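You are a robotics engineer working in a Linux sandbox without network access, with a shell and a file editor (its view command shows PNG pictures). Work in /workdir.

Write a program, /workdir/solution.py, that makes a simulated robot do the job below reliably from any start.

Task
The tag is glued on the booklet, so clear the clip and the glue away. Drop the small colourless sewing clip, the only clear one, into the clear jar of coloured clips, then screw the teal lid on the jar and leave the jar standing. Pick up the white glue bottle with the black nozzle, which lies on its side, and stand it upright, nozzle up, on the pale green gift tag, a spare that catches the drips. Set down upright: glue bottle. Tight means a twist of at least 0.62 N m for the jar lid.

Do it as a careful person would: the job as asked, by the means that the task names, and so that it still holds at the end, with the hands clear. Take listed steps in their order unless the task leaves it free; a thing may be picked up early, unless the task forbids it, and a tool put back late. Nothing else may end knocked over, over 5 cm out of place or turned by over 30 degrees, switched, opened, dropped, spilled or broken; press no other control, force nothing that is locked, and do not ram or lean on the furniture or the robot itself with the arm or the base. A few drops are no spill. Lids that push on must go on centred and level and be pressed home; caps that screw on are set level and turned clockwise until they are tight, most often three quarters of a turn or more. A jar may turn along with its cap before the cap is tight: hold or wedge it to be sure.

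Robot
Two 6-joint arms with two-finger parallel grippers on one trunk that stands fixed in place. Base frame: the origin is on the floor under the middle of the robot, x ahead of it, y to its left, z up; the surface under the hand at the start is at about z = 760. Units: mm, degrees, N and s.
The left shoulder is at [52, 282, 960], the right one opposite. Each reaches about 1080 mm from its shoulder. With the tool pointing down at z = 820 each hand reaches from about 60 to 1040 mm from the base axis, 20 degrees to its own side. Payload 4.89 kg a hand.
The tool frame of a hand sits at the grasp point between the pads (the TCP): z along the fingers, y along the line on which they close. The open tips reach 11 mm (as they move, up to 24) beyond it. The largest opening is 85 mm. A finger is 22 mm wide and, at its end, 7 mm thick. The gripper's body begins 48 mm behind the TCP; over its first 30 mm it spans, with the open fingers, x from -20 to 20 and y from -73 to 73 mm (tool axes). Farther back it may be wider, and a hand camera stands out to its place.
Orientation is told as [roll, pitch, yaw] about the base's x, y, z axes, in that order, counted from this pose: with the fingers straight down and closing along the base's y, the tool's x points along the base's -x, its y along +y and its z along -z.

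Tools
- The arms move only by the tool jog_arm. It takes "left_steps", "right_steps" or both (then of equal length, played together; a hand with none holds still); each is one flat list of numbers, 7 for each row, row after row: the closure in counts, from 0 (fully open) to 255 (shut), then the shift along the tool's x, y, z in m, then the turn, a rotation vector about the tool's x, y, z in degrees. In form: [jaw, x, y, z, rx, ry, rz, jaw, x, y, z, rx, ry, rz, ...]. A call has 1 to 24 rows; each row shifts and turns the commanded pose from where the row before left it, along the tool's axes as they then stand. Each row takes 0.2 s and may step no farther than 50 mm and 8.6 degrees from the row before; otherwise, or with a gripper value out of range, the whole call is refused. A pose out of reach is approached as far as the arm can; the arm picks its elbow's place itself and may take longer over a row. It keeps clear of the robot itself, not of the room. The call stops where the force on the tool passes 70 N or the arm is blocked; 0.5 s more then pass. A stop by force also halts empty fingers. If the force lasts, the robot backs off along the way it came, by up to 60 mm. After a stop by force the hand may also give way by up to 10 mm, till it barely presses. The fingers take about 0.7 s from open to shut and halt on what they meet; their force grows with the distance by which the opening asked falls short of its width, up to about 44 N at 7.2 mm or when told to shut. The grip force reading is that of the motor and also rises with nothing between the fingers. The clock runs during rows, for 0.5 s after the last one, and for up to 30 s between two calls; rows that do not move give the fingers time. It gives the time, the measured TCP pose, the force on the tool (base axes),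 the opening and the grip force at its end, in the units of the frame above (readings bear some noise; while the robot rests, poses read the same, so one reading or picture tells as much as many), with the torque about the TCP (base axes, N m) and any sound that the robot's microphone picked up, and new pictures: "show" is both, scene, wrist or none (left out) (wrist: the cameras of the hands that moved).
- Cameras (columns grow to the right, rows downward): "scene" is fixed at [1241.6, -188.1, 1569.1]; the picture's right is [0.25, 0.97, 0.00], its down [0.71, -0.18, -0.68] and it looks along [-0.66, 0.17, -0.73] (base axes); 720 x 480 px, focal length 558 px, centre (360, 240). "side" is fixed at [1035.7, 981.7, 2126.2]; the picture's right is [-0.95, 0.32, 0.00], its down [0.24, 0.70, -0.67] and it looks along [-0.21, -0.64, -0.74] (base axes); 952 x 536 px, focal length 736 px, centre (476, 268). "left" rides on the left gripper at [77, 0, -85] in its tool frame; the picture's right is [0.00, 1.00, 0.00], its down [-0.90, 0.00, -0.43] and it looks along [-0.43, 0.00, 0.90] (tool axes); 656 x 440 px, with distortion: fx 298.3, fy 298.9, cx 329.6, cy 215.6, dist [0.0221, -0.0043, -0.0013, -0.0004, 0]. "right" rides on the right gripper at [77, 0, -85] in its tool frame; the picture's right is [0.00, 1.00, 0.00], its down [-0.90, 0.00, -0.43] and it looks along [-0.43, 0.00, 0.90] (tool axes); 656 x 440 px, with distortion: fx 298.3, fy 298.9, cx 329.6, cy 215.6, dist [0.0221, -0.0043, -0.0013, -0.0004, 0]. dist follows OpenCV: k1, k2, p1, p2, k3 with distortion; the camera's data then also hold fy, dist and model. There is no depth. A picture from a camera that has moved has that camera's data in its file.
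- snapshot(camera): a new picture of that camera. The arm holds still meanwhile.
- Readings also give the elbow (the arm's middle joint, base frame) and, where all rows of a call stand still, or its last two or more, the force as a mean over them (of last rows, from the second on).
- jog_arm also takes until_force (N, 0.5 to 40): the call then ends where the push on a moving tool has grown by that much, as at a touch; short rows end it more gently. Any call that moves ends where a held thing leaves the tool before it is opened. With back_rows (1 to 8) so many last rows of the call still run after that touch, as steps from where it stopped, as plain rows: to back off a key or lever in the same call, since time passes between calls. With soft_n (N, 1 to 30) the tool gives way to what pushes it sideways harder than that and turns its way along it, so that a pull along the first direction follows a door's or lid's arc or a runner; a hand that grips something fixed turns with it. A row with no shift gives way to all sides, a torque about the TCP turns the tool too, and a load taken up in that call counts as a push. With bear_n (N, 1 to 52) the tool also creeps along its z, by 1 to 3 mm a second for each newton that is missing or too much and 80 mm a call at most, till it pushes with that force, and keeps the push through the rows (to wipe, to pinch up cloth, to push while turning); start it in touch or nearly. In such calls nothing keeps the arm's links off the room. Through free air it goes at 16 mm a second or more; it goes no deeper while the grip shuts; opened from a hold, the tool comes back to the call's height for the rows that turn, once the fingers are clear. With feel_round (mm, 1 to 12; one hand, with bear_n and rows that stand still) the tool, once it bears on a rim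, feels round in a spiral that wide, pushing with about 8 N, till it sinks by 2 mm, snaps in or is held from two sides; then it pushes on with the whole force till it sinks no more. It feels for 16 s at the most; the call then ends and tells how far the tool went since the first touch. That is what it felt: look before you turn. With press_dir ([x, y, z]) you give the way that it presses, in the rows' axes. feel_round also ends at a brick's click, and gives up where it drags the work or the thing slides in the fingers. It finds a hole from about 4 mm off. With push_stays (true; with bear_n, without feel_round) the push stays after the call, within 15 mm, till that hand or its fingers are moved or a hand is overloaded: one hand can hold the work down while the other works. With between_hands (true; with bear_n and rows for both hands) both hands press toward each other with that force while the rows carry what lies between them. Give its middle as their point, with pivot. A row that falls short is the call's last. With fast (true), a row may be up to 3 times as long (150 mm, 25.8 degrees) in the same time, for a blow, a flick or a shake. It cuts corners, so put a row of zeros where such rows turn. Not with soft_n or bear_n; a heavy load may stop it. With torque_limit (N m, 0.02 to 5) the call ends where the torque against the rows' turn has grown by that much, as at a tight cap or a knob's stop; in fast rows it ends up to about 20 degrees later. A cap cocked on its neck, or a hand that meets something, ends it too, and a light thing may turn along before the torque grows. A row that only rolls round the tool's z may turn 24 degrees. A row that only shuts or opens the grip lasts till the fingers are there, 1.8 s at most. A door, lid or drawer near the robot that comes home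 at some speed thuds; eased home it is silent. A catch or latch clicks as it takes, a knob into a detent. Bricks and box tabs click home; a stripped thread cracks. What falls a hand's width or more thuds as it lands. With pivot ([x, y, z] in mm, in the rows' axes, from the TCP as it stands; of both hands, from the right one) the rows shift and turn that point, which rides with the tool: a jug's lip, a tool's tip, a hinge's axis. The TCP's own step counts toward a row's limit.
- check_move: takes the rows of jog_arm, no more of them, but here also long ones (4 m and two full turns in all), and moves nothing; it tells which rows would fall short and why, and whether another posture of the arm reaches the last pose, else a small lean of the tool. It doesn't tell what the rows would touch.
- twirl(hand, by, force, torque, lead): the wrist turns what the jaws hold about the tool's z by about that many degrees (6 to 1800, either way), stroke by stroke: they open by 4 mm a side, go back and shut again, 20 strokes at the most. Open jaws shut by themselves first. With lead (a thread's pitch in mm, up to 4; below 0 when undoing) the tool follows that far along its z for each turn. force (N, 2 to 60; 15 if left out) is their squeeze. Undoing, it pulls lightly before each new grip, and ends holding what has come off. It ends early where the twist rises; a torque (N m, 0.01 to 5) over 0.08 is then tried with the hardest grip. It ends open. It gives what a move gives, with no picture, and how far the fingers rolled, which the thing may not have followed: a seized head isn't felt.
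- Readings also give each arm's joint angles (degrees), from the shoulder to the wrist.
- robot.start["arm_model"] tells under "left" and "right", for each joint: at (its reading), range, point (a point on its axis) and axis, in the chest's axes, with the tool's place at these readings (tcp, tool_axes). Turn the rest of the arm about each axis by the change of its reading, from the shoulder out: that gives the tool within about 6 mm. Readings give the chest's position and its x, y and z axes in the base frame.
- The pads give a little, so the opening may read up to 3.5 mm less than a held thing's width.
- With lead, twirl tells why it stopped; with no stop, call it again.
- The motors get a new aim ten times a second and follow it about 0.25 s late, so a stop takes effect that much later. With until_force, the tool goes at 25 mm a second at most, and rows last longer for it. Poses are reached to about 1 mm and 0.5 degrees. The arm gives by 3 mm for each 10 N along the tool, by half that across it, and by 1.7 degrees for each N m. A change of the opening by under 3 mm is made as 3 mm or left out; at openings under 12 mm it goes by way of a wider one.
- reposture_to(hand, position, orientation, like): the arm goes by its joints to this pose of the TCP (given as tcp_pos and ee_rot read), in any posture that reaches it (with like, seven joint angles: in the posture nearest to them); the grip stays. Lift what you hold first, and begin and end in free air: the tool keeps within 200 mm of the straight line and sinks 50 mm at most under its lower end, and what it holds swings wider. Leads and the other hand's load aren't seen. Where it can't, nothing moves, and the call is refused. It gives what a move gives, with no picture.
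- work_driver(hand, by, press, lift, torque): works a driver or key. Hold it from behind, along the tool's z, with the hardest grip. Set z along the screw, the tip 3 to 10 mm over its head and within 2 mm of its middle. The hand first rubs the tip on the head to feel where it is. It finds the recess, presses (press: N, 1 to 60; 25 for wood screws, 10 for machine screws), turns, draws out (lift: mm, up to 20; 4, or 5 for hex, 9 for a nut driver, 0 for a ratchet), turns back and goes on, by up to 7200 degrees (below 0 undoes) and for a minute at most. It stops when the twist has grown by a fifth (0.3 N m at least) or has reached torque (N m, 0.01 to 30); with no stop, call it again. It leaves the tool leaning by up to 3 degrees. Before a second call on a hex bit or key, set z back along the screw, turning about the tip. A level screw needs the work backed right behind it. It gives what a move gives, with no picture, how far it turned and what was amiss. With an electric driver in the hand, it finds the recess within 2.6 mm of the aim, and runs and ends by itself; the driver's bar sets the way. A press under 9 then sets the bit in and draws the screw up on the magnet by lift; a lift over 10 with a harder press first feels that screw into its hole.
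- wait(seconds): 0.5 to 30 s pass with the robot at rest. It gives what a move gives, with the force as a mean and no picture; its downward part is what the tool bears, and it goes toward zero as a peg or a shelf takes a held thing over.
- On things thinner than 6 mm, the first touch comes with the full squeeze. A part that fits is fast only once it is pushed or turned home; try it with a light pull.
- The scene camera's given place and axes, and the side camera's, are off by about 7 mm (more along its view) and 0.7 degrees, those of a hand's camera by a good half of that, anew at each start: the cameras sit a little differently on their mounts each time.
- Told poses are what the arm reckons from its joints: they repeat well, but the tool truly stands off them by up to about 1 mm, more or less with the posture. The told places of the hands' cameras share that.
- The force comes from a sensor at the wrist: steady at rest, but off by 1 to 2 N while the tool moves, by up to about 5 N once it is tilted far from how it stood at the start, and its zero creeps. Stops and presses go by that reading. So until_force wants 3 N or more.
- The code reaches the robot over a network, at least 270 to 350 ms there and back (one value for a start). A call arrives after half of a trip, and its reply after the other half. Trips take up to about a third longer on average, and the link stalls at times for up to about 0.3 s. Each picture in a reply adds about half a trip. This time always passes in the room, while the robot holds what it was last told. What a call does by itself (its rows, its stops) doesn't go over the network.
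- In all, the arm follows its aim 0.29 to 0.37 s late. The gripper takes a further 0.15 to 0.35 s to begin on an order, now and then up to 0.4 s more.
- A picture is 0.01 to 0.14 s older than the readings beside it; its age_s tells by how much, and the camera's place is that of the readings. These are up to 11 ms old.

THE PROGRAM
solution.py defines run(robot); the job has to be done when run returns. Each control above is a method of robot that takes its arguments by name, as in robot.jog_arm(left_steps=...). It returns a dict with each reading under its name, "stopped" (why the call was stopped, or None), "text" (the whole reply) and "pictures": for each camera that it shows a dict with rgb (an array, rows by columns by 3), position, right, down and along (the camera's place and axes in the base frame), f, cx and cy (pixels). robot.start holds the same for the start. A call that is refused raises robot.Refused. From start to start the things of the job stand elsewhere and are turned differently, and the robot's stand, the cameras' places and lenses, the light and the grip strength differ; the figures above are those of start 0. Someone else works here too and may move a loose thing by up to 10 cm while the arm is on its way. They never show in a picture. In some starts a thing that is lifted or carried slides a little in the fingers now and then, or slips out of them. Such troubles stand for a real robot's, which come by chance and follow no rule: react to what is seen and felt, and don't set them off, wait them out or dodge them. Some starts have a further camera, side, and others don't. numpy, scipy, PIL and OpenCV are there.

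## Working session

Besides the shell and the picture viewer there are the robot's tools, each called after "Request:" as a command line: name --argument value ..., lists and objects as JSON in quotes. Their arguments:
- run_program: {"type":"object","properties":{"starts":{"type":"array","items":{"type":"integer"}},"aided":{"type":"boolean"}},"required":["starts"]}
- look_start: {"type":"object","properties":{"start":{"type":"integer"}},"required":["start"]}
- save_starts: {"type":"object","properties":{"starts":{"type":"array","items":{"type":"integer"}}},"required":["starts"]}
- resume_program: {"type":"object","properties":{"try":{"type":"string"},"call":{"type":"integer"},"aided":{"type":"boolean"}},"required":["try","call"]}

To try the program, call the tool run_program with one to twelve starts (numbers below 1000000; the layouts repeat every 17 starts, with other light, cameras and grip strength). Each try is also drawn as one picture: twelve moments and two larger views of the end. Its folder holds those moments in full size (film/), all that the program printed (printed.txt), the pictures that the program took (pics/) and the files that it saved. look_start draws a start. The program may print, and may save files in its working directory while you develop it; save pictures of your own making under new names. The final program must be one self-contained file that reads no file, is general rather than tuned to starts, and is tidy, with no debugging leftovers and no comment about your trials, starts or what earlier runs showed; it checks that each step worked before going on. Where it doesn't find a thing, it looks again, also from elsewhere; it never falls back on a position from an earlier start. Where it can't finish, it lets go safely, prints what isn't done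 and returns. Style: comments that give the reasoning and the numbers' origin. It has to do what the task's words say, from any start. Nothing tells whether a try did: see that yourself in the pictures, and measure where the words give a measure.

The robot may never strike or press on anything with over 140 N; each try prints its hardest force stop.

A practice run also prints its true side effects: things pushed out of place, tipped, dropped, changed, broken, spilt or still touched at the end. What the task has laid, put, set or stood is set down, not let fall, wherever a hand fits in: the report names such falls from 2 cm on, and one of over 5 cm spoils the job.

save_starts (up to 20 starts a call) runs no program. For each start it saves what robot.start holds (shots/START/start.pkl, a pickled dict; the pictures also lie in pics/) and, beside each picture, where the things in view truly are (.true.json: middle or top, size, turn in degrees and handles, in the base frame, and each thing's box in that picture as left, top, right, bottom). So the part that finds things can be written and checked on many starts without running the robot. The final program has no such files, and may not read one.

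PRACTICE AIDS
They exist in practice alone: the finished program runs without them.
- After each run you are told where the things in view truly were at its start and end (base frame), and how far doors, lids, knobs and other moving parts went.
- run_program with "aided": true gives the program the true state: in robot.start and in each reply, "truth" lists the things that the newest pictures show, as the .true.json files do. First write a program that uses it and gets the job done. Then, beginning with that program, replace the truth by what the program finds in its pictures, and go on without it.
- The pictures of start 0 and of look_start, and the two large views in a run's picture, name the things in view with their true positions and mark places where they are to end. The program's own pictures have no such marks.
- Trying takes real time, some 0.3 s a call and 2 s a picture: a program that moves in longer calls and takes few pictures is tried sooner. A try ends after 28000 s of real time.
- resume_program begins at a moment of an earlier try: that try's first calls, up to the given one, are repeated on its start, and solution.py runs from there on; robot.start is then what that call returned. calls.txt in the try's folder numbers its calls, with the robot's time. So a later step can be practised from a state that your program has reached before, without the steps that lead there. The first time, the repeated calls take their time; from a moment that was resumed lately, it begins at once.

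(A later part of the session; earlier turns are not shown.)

Request:
run_program --starts '[66,67,68,69,70,71,72,73,74,75,76,77]'

```text
start 66: the program ran to its end; ended at 412 s after 227 calls; force stops 0; side effects: none; picture: runs/038_start66/film.png
truly, at the start (base frame, mm): clip jar middle [800.0, 30.0, 793.0], turned -90.0 degrees; glue bottle middle [1001.0, 14.0, 782.0], turned 146.0 degrees; plain gift tag middle [731.0, -302.0, 760.0], turned 51.0 degrees; tag end middle [752.0, -319.0, 760.0], turned to 0.0 degrees (shut 0.0, open 80.0)
truly, at the end (base frame, mm): sewing clip middle [783.0, 29.0, 778.0], turned -179.0 degrees; clip jar middle [800.0, 30.0, 793.0], turned -90.0 degrees; glue bottle middle [737.0, -309.0, 835.0], turned 179.0 degrees; plain gift tag middle [731.0, -302.0, 760.0], turned 51.0 degrees
truly, parts that move: tag end turns from 0 (shut) to 80 (open) degrees: 0 at the start, 0 to 0.2 on the way, 0.1 at the end; clip jaw turns from 0 (shut) to 32 (open) degrees: -0 at the start, -0 to -0 on the way, -0 at the end; clip jaw turns from 0 (shut) to 32 (open) degrees: -0 at the start, -0 to -0 on the way, -0 at the end; clip jaw turns from 0 (shut) to 32 (open) degrees: -0 at the start, -0 to -0 on the way, -0 at the end; clip jaw turns from 0 (shut) to 32 (open) degrees: -0 at the start, -0 to -0 on the way, -0 at the end; clip jaw turns from 0 (shut) to 32 (open) degrees: 2 at the start, 2 to 2 on the way, 2 at the end; tin lid turns from 0 (shut) to 115 (open) degrees: -0 at the start, -0 to -0 on the way, -0 at the end; booklet cover turns from 0 (shut) to 178 (open) degrees: -0 at the start, -0 to -0 on the way, -0 at the end
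An attempt to drop the clear clip into the jar was broken off: the fingers shut to 0 mm, which is not the clip.
Done.

start 67: the program ran to its end; ended at 396 s after 226 calls; force stops 0; side effects: none; picture: runs/038_start67/film.png
truly, at the start (base frame, mm): sewing clip middle [850.0, 24.0, 765.0], turned -112.0 degrees; clip jar middle [750.0, 30.0, 793.0], turned -90.0 degrees; glue bottle middle [951.0, 14.0, 782.0], turned 146.0 degrees; plain gift tag middle [657.0, -307.0, 760.0], turned -39.0 degrees; tag end middle [640.0, -328.0, 760.0], turned to 0.0 degrees (shut 0.0, open 80.0); jar lid middle [750.0, 160.0, 766.0], turned -90.0 degrees; clip jaw middle [749.0, 26.0, 789.0], turned to -0.0 degrees (shut 0.0, open 32.0); sewing clip middle [752.0, 28.0, 789.0], turned -90.0 degrees; sewing clip middle [750.0, 38.0, 779.0], turned 0.0 degrees; clip jaw middle [752.0, 35.0, 779.0], turned to -0.0 degrees (shut 0.0, open 32.0); sewing clip middle [750.0, 25.0, 779.0], turned 0.0 degrees; clip jaw middle [737.0, 28.0, 769.0], turned to -0.0 degrees (shut 0.0, open 32.0); sewing clip middle [739.0, 30.0, 769.0], turned -90.0 degrees; clip jaw middle [752.0, 22.0, 779.0], turned to -0.0 degrees (shut 0.0, open 32.0)
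truly, at the end (base frame, mm): sewing clip middle [747.0, 47.0, 769.0], turned 169.0 degrees; clip jar middle [750.0, 30.0, 793.0], turned -89.0 degrees; glue bottle middle [650.0, -315.0, 835.0], turned 149.0 degrees; plain gift tag middle [657.0, -307.0, 760.0], turned -39.0 degrees
truly, parts that move: tag end turns from 0 (shut) to 80 (open) degrees: 0 at the start, -0.1 to 0 on the way, 0 at the end; clip jaw turns from 0 (shut) to 32 (open) degrees: -0 at the start, -0 to -0 on the way, -0 at the end; clip jaw turns from 0 (shut) to 32 (open) degrees: -0 at the start, -0 to -0 on the way, -0 at the end; clip jaw turns from 0 (shut) to 32 (open) degrees: -0 at the start, -0 to -0 on the way, -0 at the end; clip jaw turns from 0 (shut) to 32 (open) degrees: -0 at the start, -0 to -0 on the way, -0 at the end; clip jaw turns from 0 (shut) to 32 (open) degrees: -0 at the start, -0 to -0 on the way, -0 at the end; tin lid turns from 0 (shut) to 115 (open) degrees: -0 at the start, -0 to -0 on the way, -0 at the end; clip jaw turns from 0 (shut) to 32 (open) degrees: 2 at the start, 1.9 to 2 on the way, 1.9 at the end
An attempt to drop the clear clip into the jar was broken off: the fingers shut to 0 mm, which is not the clip.
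Done.

start 68: the program ran to its end; ended at 424 s after 224 calls; force stops 0; side effects: none; picture: runs/038_start68/film.png
truly, at the start (base frame, mm): sewing clip middle [915.0, 132.0, 765.0], turned -6.0 degrees; clip jar middle [750.0, 30.0, 793.0], turned -90.0 degrees; glue bottle middle [951.0, 14.0, 782.0], turned 146.0 degrees; plain gift tag middle [684.0, -191.0, 760.0], turned -86.0 degrees; tag end middle [657.0, -192.0, 760.0], turned to 0.0 degrees (shut 0.0, open 80.0); jar lid middle [750.0, 160.0, 766.0], turned -90.0 degrees; clip jaw middle [749.0, 26.0, 789.0], turned to -0.0 degrees (shut 0.0, open 32.0); sewing clip middle [752.0, 28.0, 789.0], turned -90.0 degrees; sewing clip middle [750.0, 38.0, 779.0], turned 0.0 degrees; clip jaw middle [752.0, 35.0, 779.0], turned to -0.0 degrees (shut 0.0, open 32.0); clip jaw middle [737.0, 28.0, 769.0], turned to -0.0 degrees (shut 0.0, open 32.0); sewing clip middle [750.0, 25.0, 779.0], turned 0.0 degrees; sewing clip middle [739.0, 30.0, 769.0], turned -90.0 degrees; clip jaw middle [752.0, 22.0, 779.0], turned to -0.0 degrees (shut 0.0, open 32.0); clip jaw middle [751.0, 32.0, 769.0], turned to -0.0 degrees (shut 0.0, open 32.0); clip jaw middle [762.0, 28.0, 769.0], turned to -0.0 degrees (shut 0.0, open 32.0)
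truly, at the end (base frame, mm): sewing clip middle [739.0, 30.0, 779.0], turned 17.0 degrees; clip jar middle [750.0, 30.0, 793.0], turned -89.0 degrees; glue bottle middle [675.0, -192.0, 835.0], turned 180.0 degrees; plain gift tag middle [684.0, -191.0, 760.0], turned -86.0 degrees
truly, parts that move: tag end turns from 0 (shut) to 80 (open) degrees: 0 at the start, 0 to 0.2 on the way, 0 at the end; clip jaw turns from 0 (shut) to 32 (open) degrees: -0 at the start, -0 to -0 on the way, -0 at the end; clip jaw turns from 0 (shut) to 32 (open) degrees: -0 at the start, -0 to -0 on the way, -0 at the end; clip jaw turns from 0 (shut) to 32 (open) degrees: -0 at the start, -0 to -0 on the way, -0 at the end; clip jaw turns from 0 (shut) to 32 (open) degrees: -0 at the start, -0 to -0 on the way, -0 at the end; clip jaw turns from 0 (shut) to 32 (open) degrees: -0 at the start, -0 to -0 on the way, -0 at the end; clip jaw turns from 0 (shut) to 32 (open) degrees: -0 at the start, -0 to -0 on the way, -0 at the end; clip jaw turns from 0 (shut) to 32 (open) degrees: -0 at the start, -0 to -0 on the way, -0 at the end
An attempt to drop the clear clip into the jar was broken off: the left arm was stopped in row 4 (left hand): the held thing left the tool; the commanded pose is now the measured one.
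Done.

start 69: the program ran to its end; ended at 468 s after 265 calls; force stops 0; side effects: none; picture: runs/038_start69/film.png
truly, at the start (base frame, mm): sewing clip middle [849.0, -7.0, 765.0], turned -61.0 degrees; clip jar middle [750.0, 30.0, 793.0], turned -90.0 degrees; glue bottle middle [951.0, 14.0, 782.0], turned 146.0 degrees; plain gift tag middle [566.0, -57.0, 760.0], turned -105.0 degrees; tag end middle [540.0, -50.0, 760.0], turned to 0.0 degrees (shut 0.0, open 80.0); jar lid middle [750.0, 160.0, 766.0], turned -90.0 degrees; clip jaw middle [749.0, 26.0, 789.0], turned to -0.0 degrees (shut 0.0, open 32.0); sewing clip middle [752.0, 28.0, 789.0], turned -90.0 degrees; clip jaw middle [752.0, 22.0, 779.0], turned to -0.0 degrees (shut 0.0, open 32.0); sewing clip middle [750.0, 25.0, 779.0], turned 0.0 degrees; clip jaw middle [737.0, 28.0, 769.0], turned to -0.0 degrees (shut 0.0, open 32.0); clip jaw middle [752.0, 35.0, 779.0], turned to -0.0 degrees (shut 0.0, open 32.0); sewing clip middle [739.0, 30.0, 769.0], turned -90.0 degrees; sewing clip middle [750.0, 38.0, 779.0], turned 0.0 degrees; clip jaw middle [751.0, 32.0, 769.0], turned to -0.0 degrees (shut 0.0, open 32.0); clip jaw middle [762.0, 28.0, 769.0], turned to -0.0 degrees (shut 0.0, open 32.0)
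truly, at the end (base frame, mm): sewing clip middle [736.0, 35.0, 791.0], turned 159.0 degrees; clip jar middle [751.0, 31.0, 793.0], turned -88.0 degrees; glue bottle middle [557.0, -56.0, 835.0], turned 150.0 degrees; plain gift tag middle [566.0, -57.0, 760.0], turned -105.0 degrees
truly, parts that move: tag end turns from 0 (shut) to 80 (open) degrees: 0 at the start, -0.1 to 0 on the way, 0 at the end; clip jaw turns from 0 (shut) to 32 (open) degrees: -0 at the start, -0 to -0 on the way, -0 at the end; clip jaw turns from 0 (shut) to 32 (open) degrees: -0 at the start, -0 to -0 on the way, -0 at the end; clip jaw turns from 0 (shut) to 32 (open) degrees: -0 at the start, -0 to -0 on the way, -0 at the end; clip jaw turns from 0 (shut) to 32 (open) degrees: -0 at the start, -0 to -0 on the way, -0 at the end; clip jaw turns from 0 (shut) to 32 (open) degrees: -0 at the start, -0 to -0 on the way, -0 at the end; clip jaw turns from 0 (shut) to 32 (open) degrees: -0 at the start, -0 to -0 on the way, -0 at the end; clip jaw turns from 0 (shut) to 32 (open) degrees: 2 at the start, 2 to 2 on the way, 2 at the end
An attempt to screw the lid on the jar was broken off: the left arm was stopped in row 4 (left hand): the held thing left the tool; the commanded pose is now the measured one.
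Done.

start 70: the program ran to its end; ended at 391 s after 224 calls; force stops 0; side effects: none; picture: runs/038_start70/film.png
truly, at the start (base frame, mm): sewing clip middle [860.0, 1.0, 765.0], turned -163.0 degrees; clip jar middle [750.0, 30.0, 793.0], turned -90.0 degrees; glue bottle middle [951.0, 14.0, 782.0], turned 146.0 degrees; plain gift tag middle [684.0, -351.0, 760.0], turned 14.0 degrees; tag end middle [690.0, -377.0, 760.0], turned to 0.0 degrees (shut 0.0, open 80.0); jar lid middle [750.0, 160.0, 766.0], turned -90.0 degrees; clip jaw middle [749.0, 26.0, 789.0], turned to -0.0 degrees (shut 0.0, open 32.0); sewing clip middle [752.0, 28.0, 789.0], turned -90.0 degrees; clip jaw middle [752.0, 22.0, 779.0], turned to -0.0 degrees (shut 0.0, open 32.0); sewing clip middle [750.0, 25.0, 779.0], turned 0.0 degrees; clip jaw middle [737.0, 28.0, 769.0], turned to -0.0 degrees (shut 0.0, open 32.0); clip jaw middle [752.0, 35.0, 779.0], turned to -0.0 degrees (shut 0.0, open 32.0); sewing clip middle [750.0, 38.0, 779.0], turned 0.0 degrees
truly, at the end (base frame, mm): sewing clip middle [732.0, 30.0, 778.0], turned -166.0 degrees; clip jar middle [750.0, 30.0, 793.0], turned -89.0 degrees; glue bottle middle [685.0, -362.0, 835.0], turned -68.0 degrees; plain gift tag middle [684.0, -351.0, 760.0], turned 14.0 degrees
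truly, parts that move: tag end turns from 0 (shut) to 80 (open) degrees: 0 at the start, 0 to 0.2 on the way, 0 at the end; clip jaw turns from 0 (shut) to 32 (open) degrees: -0 at the start, -0 to -0 on the way, -0 at the end; clip jaw turns from 0 (shut) to 32 (open) degrees: -0 at the start, -0 to -0 on the way, -0 at the end; clip jaw turns from 0 (shut) to 32 (open) degrees: -0 at the start, -0 to -0 on the way, -0 at the end; clip jaw turns from 0 (shut) to 32 (open) degrees: -0 at the start, -0 to -0 on the way, -0 at the end; clip jaw turns from 0 (shut) to 32 (open) degrees: -0 at the start, -0 to -0 on the way, -0 at the end; clip jaw turns from 0 (shut) to 32 (open) degrees: -0 at the start, -0 to -0 on the way, -0 at the end; tin lid turns from 0 (shut) to 115 (open) degrees: -0 at the start, -0 to -0 on the way, -0 at the end
An attempt to stand the glue bottle on the green tag was broken off: the bottle is not where it should be.
Done.

start 71: the program ran to its end; ended at 356 s after 207 calls; force stops 0; side effects: none; picture: runs/038_start71/film.png
truly, at the start (base frame, mm): sewing clip middle [862.0, 168.0, 765.0], turned 98.0 degrees; clip jar middle [750.0, 80.0, 793.0], turned -90.0 degrees; glue bottle middle [951.0, 64.0, 782.0], turned 146.0 degrees; plain gift tag middle [597.0, -288.0, 760.0], turned -166.0 degrees; tag end middle [590.0, -262.0, 760.0], turned to 0.0 degrees (shut 0.0, open 80.0); jar lid middle [750.0, 210.0, 766.0], turned -90.0 degrees
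truly, at the end (base frame, mm): sewing clip middle [732.0, 79.0, 778.0], turned -159.0 degrees; clip jar middle [750.0, 80.0, 793.0], turned -90.0 degrees; glue bottle middle [595.0, -280.0, 835.0], turned 150.0 degrees; plain gift tag middle [597.0, -288.0, 760.0], turned -166.0 degrees
truly, parts that move: tag end turns from 0 (shut) to 80 (open) degrees: 0 at the start, 0 to 0.2 on the way, 0.1 at the end; clip jaw turns from 0 (shut) to 32 (open) degrees: -0 at the start, -0 to -0 on the way, -0 at the end; clip jaw turns from 0 (shut) to 32 (open) degrees: -0 at the start, -0 to -0 on the way, -0 at the end; clip jaw turns from 0 (shut) to 32 (open) degrees: -0 at the start, -0 to -0 on the way, -0 at the end; clip jaw turns from 0 (shut) to 32 (open) degrees: -0 at the start, -0 to -0 on the way, -0 at the end; clip jaw turns from 0 (shut) to 32 (open) degrees: -0 at the start, -0 to -0 on the way, -0 at the end; clip jaw turns from 0 (shut) to 32 (open) degrees: -0 at the start, -0 to -0 on the way, -0 at the end; clip jaw turns from 0 (shut) to 32 (open) degrees: 2 at the start, 2 to 2.1 on the way, 2.1 at the end
Done.

start 72: the program ran to its end; ended at 436 s after 239 calls; force stops 0; side effects: none; picture: runs/038_start72/film.png
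truly, at the start (base frame, mm): sewing clip middle [851.0, 186.0, 765.0], turned -66.0 degrees; clip jar middle [750.0, 30.0, 793.0], turned -90.0 degrees; glue bottle middle [951.0, 14.0, 782.0], turned 146.0 degrees; plain gift tag middle [703.0, -325.0, 760.0], turned -31.0 degrees; tag end middle [689.0, -348.0, 760.0], turned to 0.0 degrees (shut 0.0, open 80.0); jar lid middle [750.0, 160.0, 766.0], turned -90.0 degrees; plain gift tag middle [860.0, 462.0, 760.0], turned 38.0 degrees; clip jaw middle [852.0, 184.0, 767.0], turned to -0.0 degrees (shut 0.0, open 32.0); tag end middle [876.0, 440.0, 760.0], turned to 0.0 degrees (shut 0.0, open 80.0); sewing clip middle [750.0, 38.0, 779.0], turned 0.0 degrees; pear card middle [925.0, -218.0, 776.0], turned 23.0 degrees; sewing clip middle [752.0, 28.0, 789.0], turned -90.0 degrees; clip jaw middle [749.0, 26.0, 789.0], turned to -0.0 degrees (shut 0.0, open 32.0); clip jaw middle [752.0, 35.0, 779.0], turned to -0.0 degrees (shut 0.0, open 32.0); offcut card middle [929.0, -271.0, 760.0], turned 19.0 degrees; tin lid middle [951.0, 242.0, 774.0], turned to -0.0 degrees (shut 0.0, open 115.0)
truly, at the end (base frame, mm): sewing clip middle [741.0, 31.0, 783.0], turned 12.0 degrees; clip jar middle [750.0, 29.0, 793.0], turned -88.0 degrees; glue bottle middle [698.0, -334.0, 835.0], turned 149.0 degrees; plain gift tag middle [703.0, -325.0, 760.0], turned -31.0 degrees
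truly, parts that move: tag end turns from 0 (shut) to 80 (open) degrees: 0 at the start, 0 to 0 on the way, 0 at the end; clip jaw turns from 0 (shut) to 32 (open) degrees: -0 at the start, -0 to -0 on the way, -0 at the end; tag end turns from 0 (shut) to 80 (open) degrees: 0 at the start, 0 to 0 on the way, 0 at the end; clip jaw turns from 0 (shut) to 32 (open) degrees: -0 at the start, -0 to -0 on the way, -0 at the end; clip jaw turns from 0 (shut) to 32 (open) degrees: -0 at the start, -0 to -0 on the way, -0 at the end; tin lid turns from 0 (shut) to 115 (open) degrees: -0 at the start, -0 to -0 on the way, -0 at the end; tag end turns from 0 (shut) to 80 (open) degrees: 0 at the start, 0 to 0.2 on the way, 0 at the end; clip jaw turns from 0 (shut) to 32 (open) degrees: -0 at the start, -0 to -0 on the way, -0 at the end
Done.

start 73: the program ran to its end; ended at 372 s after 208 calls; force stops 0; side effects: none; picture: runs/038_start73/film.png
truly, at the start (base frame, mm): sewing clip middle [875.0, 169.0, 765.0], turned -66.0 degrees; clip jar middle [700.0, 80.0, 793.0], turned -90.0 degrees; glue bottle middle [901.0, 64.0, 782.0], turned 146.0 degrees; plain gift tag middle [648.0, -372.0, 760.0], turned -98.0 degrees; tag end middle [621.0, -369.0, 760.0], turned to 0.0 degrees (shut 0.0, open 80.0); jar lid middle [700.0, 210.0, 766.0], turned -90.0 degrees; sewing clip middle [702.0, 78.0, 789.0], turned -90.0 degrees; clip jaw middle [699.0, 76.0, 789.0], turned to -0.0 degrees (shut 0.0, open 32.0); sewing clip middle [700.0, 88.0, 779.0], turned 0.0 degrees; clip jaw middle [702.0, 85.0, 779.0], turned to -0.0 degrees (shut 0.0, open 32.0); sewing clip middle [700.0, 75.0, 779.0], turned 0.0 degrees; clip jaw middle [702.0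, 72.0, 779.0], turned to -0.0 degrees (shut 0.0, open 32.0); clip jaw middle [701.0, 82.0, 769.0], turned to -0.0 degrees (shut 0.0, open 32.0); clip jaw middle [687.0, 78.0, 769.0], turned to -0.0 degrees (shut 0.0, open 32.0); sewing clip middle [714.0, 80.0, 769.0], turned -90.0 degrees; clip jaw middle [712.0, 78.0, 769.0], turned to -0.0 degrees (shut 0.0, open 32.0)
truly, at the end (base frame, mm): sewing clip middle [685.0, 79.0, 790.0], turned -151.0 degrees; clip jar middle [701.0, 80.0, 793.0], turned -90.0 degrees; glue bottle middle [640.0, -371.0, 835.0], turned 150.0 degrees; plain gift tag middle [648.0, -372.0, 760.0], turned -98.0 degrees
truly, parts that move: tag end turns from 0 (shut) to 80 (open) degrees: 0 at the start, 0 to 0.2 on the way, 0.1 at the end; clip jaw turns from 0 (shut) to 32 (open) degrees: -0 at the start, -0 to -0 on the way, -0 at the end; clip jaw turns from 0 (shut) to 32 (open) degrees: -0 at the start, -0 to -0 on the way, -0 at the end; clip jaw turns from 0 (shut) to 32 (open) degrees: -0 at the start, -0 to -0 on the way, -0 at the end; clip jaw turns from 0 (shut) to 32 (open) degrees: -0 at the start, -0 to -0 on the way, -0 at the end; clip jaw turns from 0 (shut) to 32 (open) degrees: -0 at the start, -0 to -0 on the way, -0 at the end; clip jaw turns from 0 (shut) to 32 (open) degrees: -0 at the start, -0 to -0 on the way, -0 at the end; clip jaw turns from 0 (shut) to 32 (open) degrees: -0 at the start, -0 to -0 on the way, -0 at the end
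Done.

start 74: the program ran to its end; ended at 371 s after 209 calls; force stops 0; side effects: none; picture: runs/038_start74/film.png
truly, at the start (base frame, mm): sewing clip middle [846.0, 102.0, 765.0], turned 72.0 degrees; clip jar middle [750.0, -20.0, 793.0], turned -90.0 degrees; glue bottle middle [951.0, -36.0, 782.0], turned 146.0 degrees; plain gift tag middle [613.0, -11.0, 760.0], turned -29.0 degrees; tag end middle [600.0, -34.0, 760.0], turned to 0.0 degrees (shut 0.0, open 80.0); jar lid middle [750.0, 110.0, 766.0], turned -90.0 degrees; clip jaw middle [749.0, -24.0, 789.0], turned to -0.0 degrees (shut 0.0, open 32.0); sewing clip middle [752.0, -22.0, 789.0], turned -90.0 degrees; clip jaw middle [752.0, -28.0, 779.0], turned to -0.0 degrees (shut 0.0, open 32.0); sewing clip middle [750.0, -25.0, 779.0], turned 0.0 degrees; clip jaw middle [737.0, -22.0, 769.0], turned to -0.0 degrees (shut 0.0, open 32.0); sewing clip middle [750.0, -12.0, 779.0], turned 0.0 degrees; clip jaw middle [751.0, -18.0, 769.0], turned to -0.0 degrees (shut 0.0, open 32.0); sewing clip middle [764.0, -20.0, 769.0], turned -90.0 degrees
truly, at the end (base frame, mm): sewing clip middle [735.0, -16.0, 792.0], turned 164.0 degrees; clip jar middle [750.0, -20.0, 793.0], turned -89.0 degrees; glue bottle middle [609.0, -19.0, 835.0], turned 150.0 degrees; plain gift tag middle [613.0, -11.0, 760.0], turned -29.0 degrees
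truly, parts that move: tag end turns from 0 (shut) to 80 (open) degrees: 0 at the start, 0 to 0.2 on the way, 0 at the end; clip jaw turns from 0 (shut) to 32 (open) degrees: -0 at the start, -0 to -0 on the way, -0 at the end; clip jaw turns from 0 (shut) to 32 (open) degrees: -0 at the start, -0 to -0 on the way, -0 at the end; clip jaw turns from 0 (shut) to 32 (open) degrees: -0 at the start, -0 to -0 on the way, -0 at the end; clip jaw turns from 0 (shut) to 32 (open) degrees: -0 at the start, -0 to -0 on the way, -0 at the end; tag end turns from 0 (shut) to 80 (open) degrees: 0 at the start, 0 to 0 on the way, 0 at the end; clip jaw turns from 0 (shut) to 32 (open) degrees: -0 at the start, -0 to -0 on the way, -0 at the end; tag end turns from 0 (shut) to 80 (open) degrees: 0 at the start, 0 to 0 on the way, 0 at the end
Done.

start 75: the program ran to its end; ended at 360 s after 205 calls; force stops 0; side effects: none; picture: runs/038_start75/film.png
truly, at the start (base frame, mm): sewing clip middle [917.0, -86.0, 765.0], turned -5.0 degrees; clip jar middle [750.0, 30.0, 793.0], turned -90.0 degrees; glue bottle middle [951.0, 14.0, 782.0], turned 146.0 degrees; plain gift tag middle [624.0, -316.0, 760.0], turned 12.0 degrees; tag end middle [630.0, -342.0, 760.0], turned to 0.0 degrees (shut 0.0, open 80.0); jar lid middle [750.0, 160.0, 766.0], turned -90.0 degrees; clip jaw middle [749.0, 26.0, 789.0], turned to -0.0 degrees (shut 0.0, open 32.0); sewing clip middle [752.0, 28.0, 789.0], turned -90.0 degrees
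truly, at the end (base frame, mm): sewing clip middle [736.0, 34.0, 789.0], turned 159.0 degrees; clip jar middle [750.0, 30.0, 793.0], turned -90.0 degrees; glue bottle middle [626.0, -325.0, 835.0], turned 150.0 degrees; plain gift tag middle [624.0, -316.0, 760.0], turned 12.0 degrees
truly, parts that move: tag end turns from 0 (shut) to 80 (open) degrees: 0 at the start, 0 to 0.2 on the way, 0.1 at the end; clip jaw turns from 0 (shut) to 32 (open) degrees: -0 at the start, -0 to -0 on the way, -0 at the end; clip jaw turns from 0 (shut) to 32 (open) degrees: -0 at the start, -0 to -0 on the way, -0 at the end; clip jaw turns from 0 (shut) to 32 (open) degrees: -0 at the start, -0 to -0 on the way, -0 at the end; clip jaw turns from 0 (shut) to 32 (open) degrees: -0 at the start, -0 to -0 on the way, -0 at the end; clip jaw turns from 0 (shut) to 32 (open) degrees: -0 at the start, -0 to -0 on the way, -0 at the end; tin lid turns from 0 (shut) to 115 (open) degrees: -0 at the start, -0 to -0 on the way, -0 at the end; clip jaw turns from 0 (shut) to 32 (open) degrees: 2 at the start, 1.9 to 2 on the way, 1.9 at the end
Done.

start 76: the program ran to its end; ended at 405 s after 216 calls; force stops 0; side effects: none; picture: runs/038_start76/film.png
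truly, at the start (base frame, mm): sewing clip middle [866.0, 163.0, 765.0], turned 31.0 degrees; clip jar middle [700.0, 30.0, 793.0], turned -90.0 degrees; glue bottle middle [901.0, 14.0, 782.0], turned 146.0 degrees; plain gift tag middle [635.0, -296.0, 760.0], turned 159.0 degrees; tag end middle [645.0, -271.0, 760.0], turned to 0.0 degrees (shut 0.0, open 80.0); jar lid middle [700.0, 160.0, 766.0], turned -90.0 degrees; clip jaw middle [699.0, 26.0, 789.0], turned to -0.0 degrees (shut 0.0, open 32.0)
truly, at the end (base frame, mm): sewing clip middle [690.0, 32.0, 784.0], turned 12.0 degrees; clip jar middle [699.0, 30.0, 793.0], turned -89.0 degrees; glue bottle middle [639.0, -287.0, 835.0], turned 120.0 degrees; plain gift tag middle [635.0, -296.0, 760.0], turned 159.0 degrees
truly, parts that move: tag end turns from 0 (shut) to 80 (open) degrees: 0 at the start, 0 to 0.2 on the way, 0 at the end; clip jaw turns from 0 (shut) to 32 (open) degrees: -0 at the start, -0 to -0 on the way, -0 at the end; clip jaw turns from 0 (shut) to 32 (open) degrees: -0 at the start, -0 to -0 on the way, -0 at the end; clip jaw turns from 0 (shut) to 32 (open) degrees: -0 at the start, -0 to -0 on the way, -0 at the end; clip jaw turns from 0 (shut) to 32 (open) degrees: -0 at the start, -0 to -0 on the way, -0 at the end; clip jaw turns from 0 (shut) to 32 (open) degrees: -0 at the start, -0 to -0 on the way, -0 at the end; clip jaw turns from 0 (shut) to 32 (open) degrees: -0 at the start, -0 to -0 on the way, -0 at the end; tin lid turns from 0 (shut) to 115 (open) degrees: -0 at the start, -0 to -0 on the way, -0 at the end
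An attempt to stand the glue bottle on the green tag was broken off: the right arm fell short of [ 668. -168.  803.].
Done.

start 77: the program ran to its end; ended at 368 s after 208 calls; force stops 0; side effects: none; picture: runs/038_start77/film.png
truly, at the start (base frame, mm): sewing clip middle [904.0, 140.0, 765.0], turned -155.0 degrees; clip jar middle [750.0, 30.0, 793.0], turned -90.0 degrees; glue bottle middle [951.0, 14.0, 782.0], turned 146.0 degrees; plain gift tag middle [602.0, -14.0, 760.0], turned 109.0 degrees; tag end middle [628.0, -5.0, 760.0], turned to 0.0 degrees (shut 0.0, open 80.0); clip jaw middle [749.0, 26.0, 789.0], turned to -0.0 degrees (shut 0.0, open 32.0); sewing clip middle [752.0, 28.0, 789.0], turned -90.0 degrees; sewing clip middle [750.0, 25.0, 779.0], turned 0.0 degrees; clip jaw middle [737.0, 28.0, 769.0], turned to -0.0 degrees (shut 0.0, open 32.0); sewing clip middle [750.0, 38.0, 779.0], turned 0.0 degrees; sewing clip middle [764.0, 30.0, 769.0], turned -90.0 degrees
truly, at the end (base frame, mm): sewing clip middle [734.0, 21.0, 777.0], turned 134.0 degrees; clip jar middle [750.0, 30.0, 793.0], turned -89.0 degrees; glue bottle middle [610.0, -13.0, 835.0], turned 150.0 degrees; plain gift tag middle [602.0, -14.0, 760.0], turned 109.0 degrees
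truly, parts that move: tag end turns from 0 (shut) to 80 (open) degrees: 0 at the start, -0.1 to 0.1 on the way, 0.1 at the end; clip jaw turns from 0 (shut) to 32 (open) degrees: -0 at the start, -0 to -0 on the way, -0 at the end; clip jaw turns from 0 (shut) to 32 (open) degrees: -0 at the start, -0 to -0 on the way, -0 at the end; clip jaw turns from 0 (shut) to 32 (open) degrees: -0 at the start, -0 to -0 on the way, -0 at the end; tin lid turns from 0 (shut) to 115 (open) degrees: -0 at the start, -0 to -0 on the way, -0 at the end; clip jaw turns from 0 (shut) to 32 (open) degrees: 2 at the start, 2 to 2 on the way, 2 at the end; clip jaw turns from 0 (shut) to 32 (open) degrees: -0 at the start, -0 to -0 on the way, -0 at the end; clip jaw turns from 0 (shut) to 32 (open) degrees: -0 at the start, -0 to -0 on the way, -0 at the end
Done.
```

View /workdir/runs/038_start76/film.png

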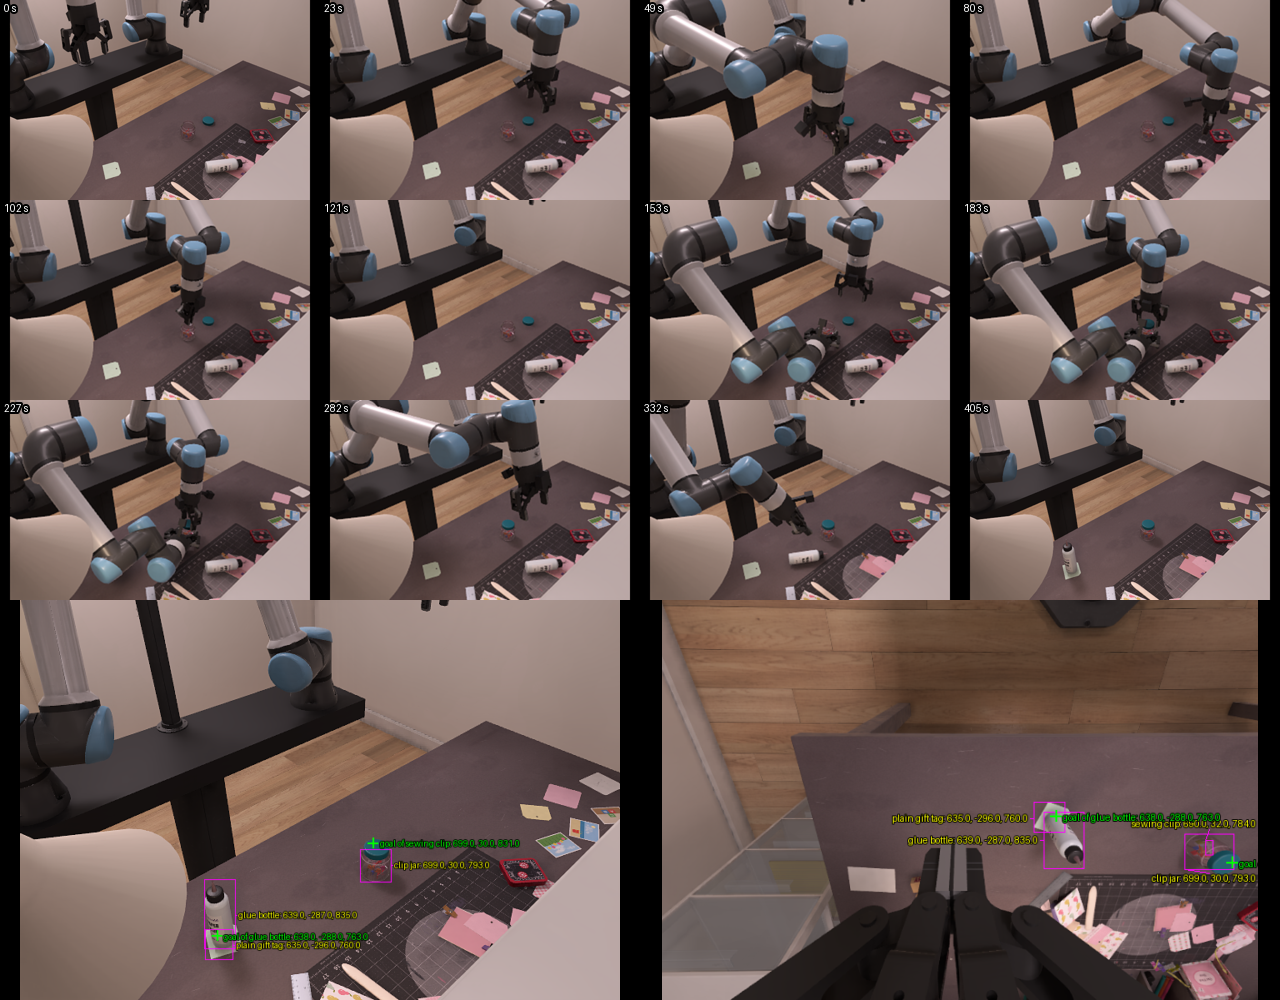

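```bash
cd /workdir && ls runs/038_start76 | head; wc -l runs/038_start76/calls.txt; sed -n 125,200p runs/038_start76/calls.txt | cut -c1-220
```

```text
calls.txt
film
film.png
pics
printed.txt
solution.py
216 runs/038_start76/calls.txt
125 229.6 s jog_arm
126 230.9 s jog_arm
127 233.5 s jog_arm
128 234.8 s jog_arm
129 236.1 s jog_arm
130 237.5 s jog_arm
131 238.7 s jog_arm
132 240.0 s jog_arm
133 241.3 s jog_arm
134 242.6 s jog_arm
135 243.9 s jog_arm
136 245.5 s jog_arm
137 247.8 s jog_arm
138 249.1 s jog_arm
139 251.4 s jog_arm
140 252.7 s jog_arm
141 254.1 s jog_arm
142 255.4 s jog_arm
143 256.6 s jog_arm
144 258.3 s jog_arm
145 260.3 s jog_arm
146 264.0 s jog_arm
147 265.9 s jog_arm
148 267.8 s jog_arm
149 269.2 s wait
150 269.7 s snapshot
151 271.9 s jog_arm
152 276.6 s jog_arm
153 278.0 s wait
154 278.4 s snapshot
155 281.9 s jog_arm
156 283.3 s wait
157 283.7 s snapshot
158 286.4 s jog_arm
159 287.8 s wait
160 288.1 s snapshot
161 289.8 s jog_arm
162 294.7 s jog_arm
163 296.9 s jog_arm
164 298.3 s wait
165 298.7 s snapshot
166 300.6 s jog_arm
167 302.2 s jog_arm
168 305.3 s jog_arm
169 306.6 s wait
170 307.1 s snapshot
171 309.8 s jog_arm
172 315.5 s jog_arm
173 317.3 s jog_arm
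174 318.8 s jog_arm
175 320.5 s jog_arm
176 322.1 s jog_arm
177 323.8 s jog_arm
178 325.2 s jog_arm
179 326.7 s jog_arm
180 328.9 s jog_arm
181 330.2 s jog_arm
182 332.4 s jog_arm
183 333.9 s jog_arm
184 339.8 s jog_arm
185 342.4 s jog_arm
186 343.8 s wait
187 344.2 s snapshot
188 346.9 s jog_arm
189 348.3 s wait
190 348.6 s snapshot
191 352.6 s jog_arm
192 354.4 s jog_arm
193 359.4 s jog_arm
194 362.6 s jog_arm
195 364.0 s wait
196 364.3 s snapshot
197 366.2 s jog_arm
198 367.8 s jog_arm
199 370.8 s jog_arm
200 372.4 s wait
```

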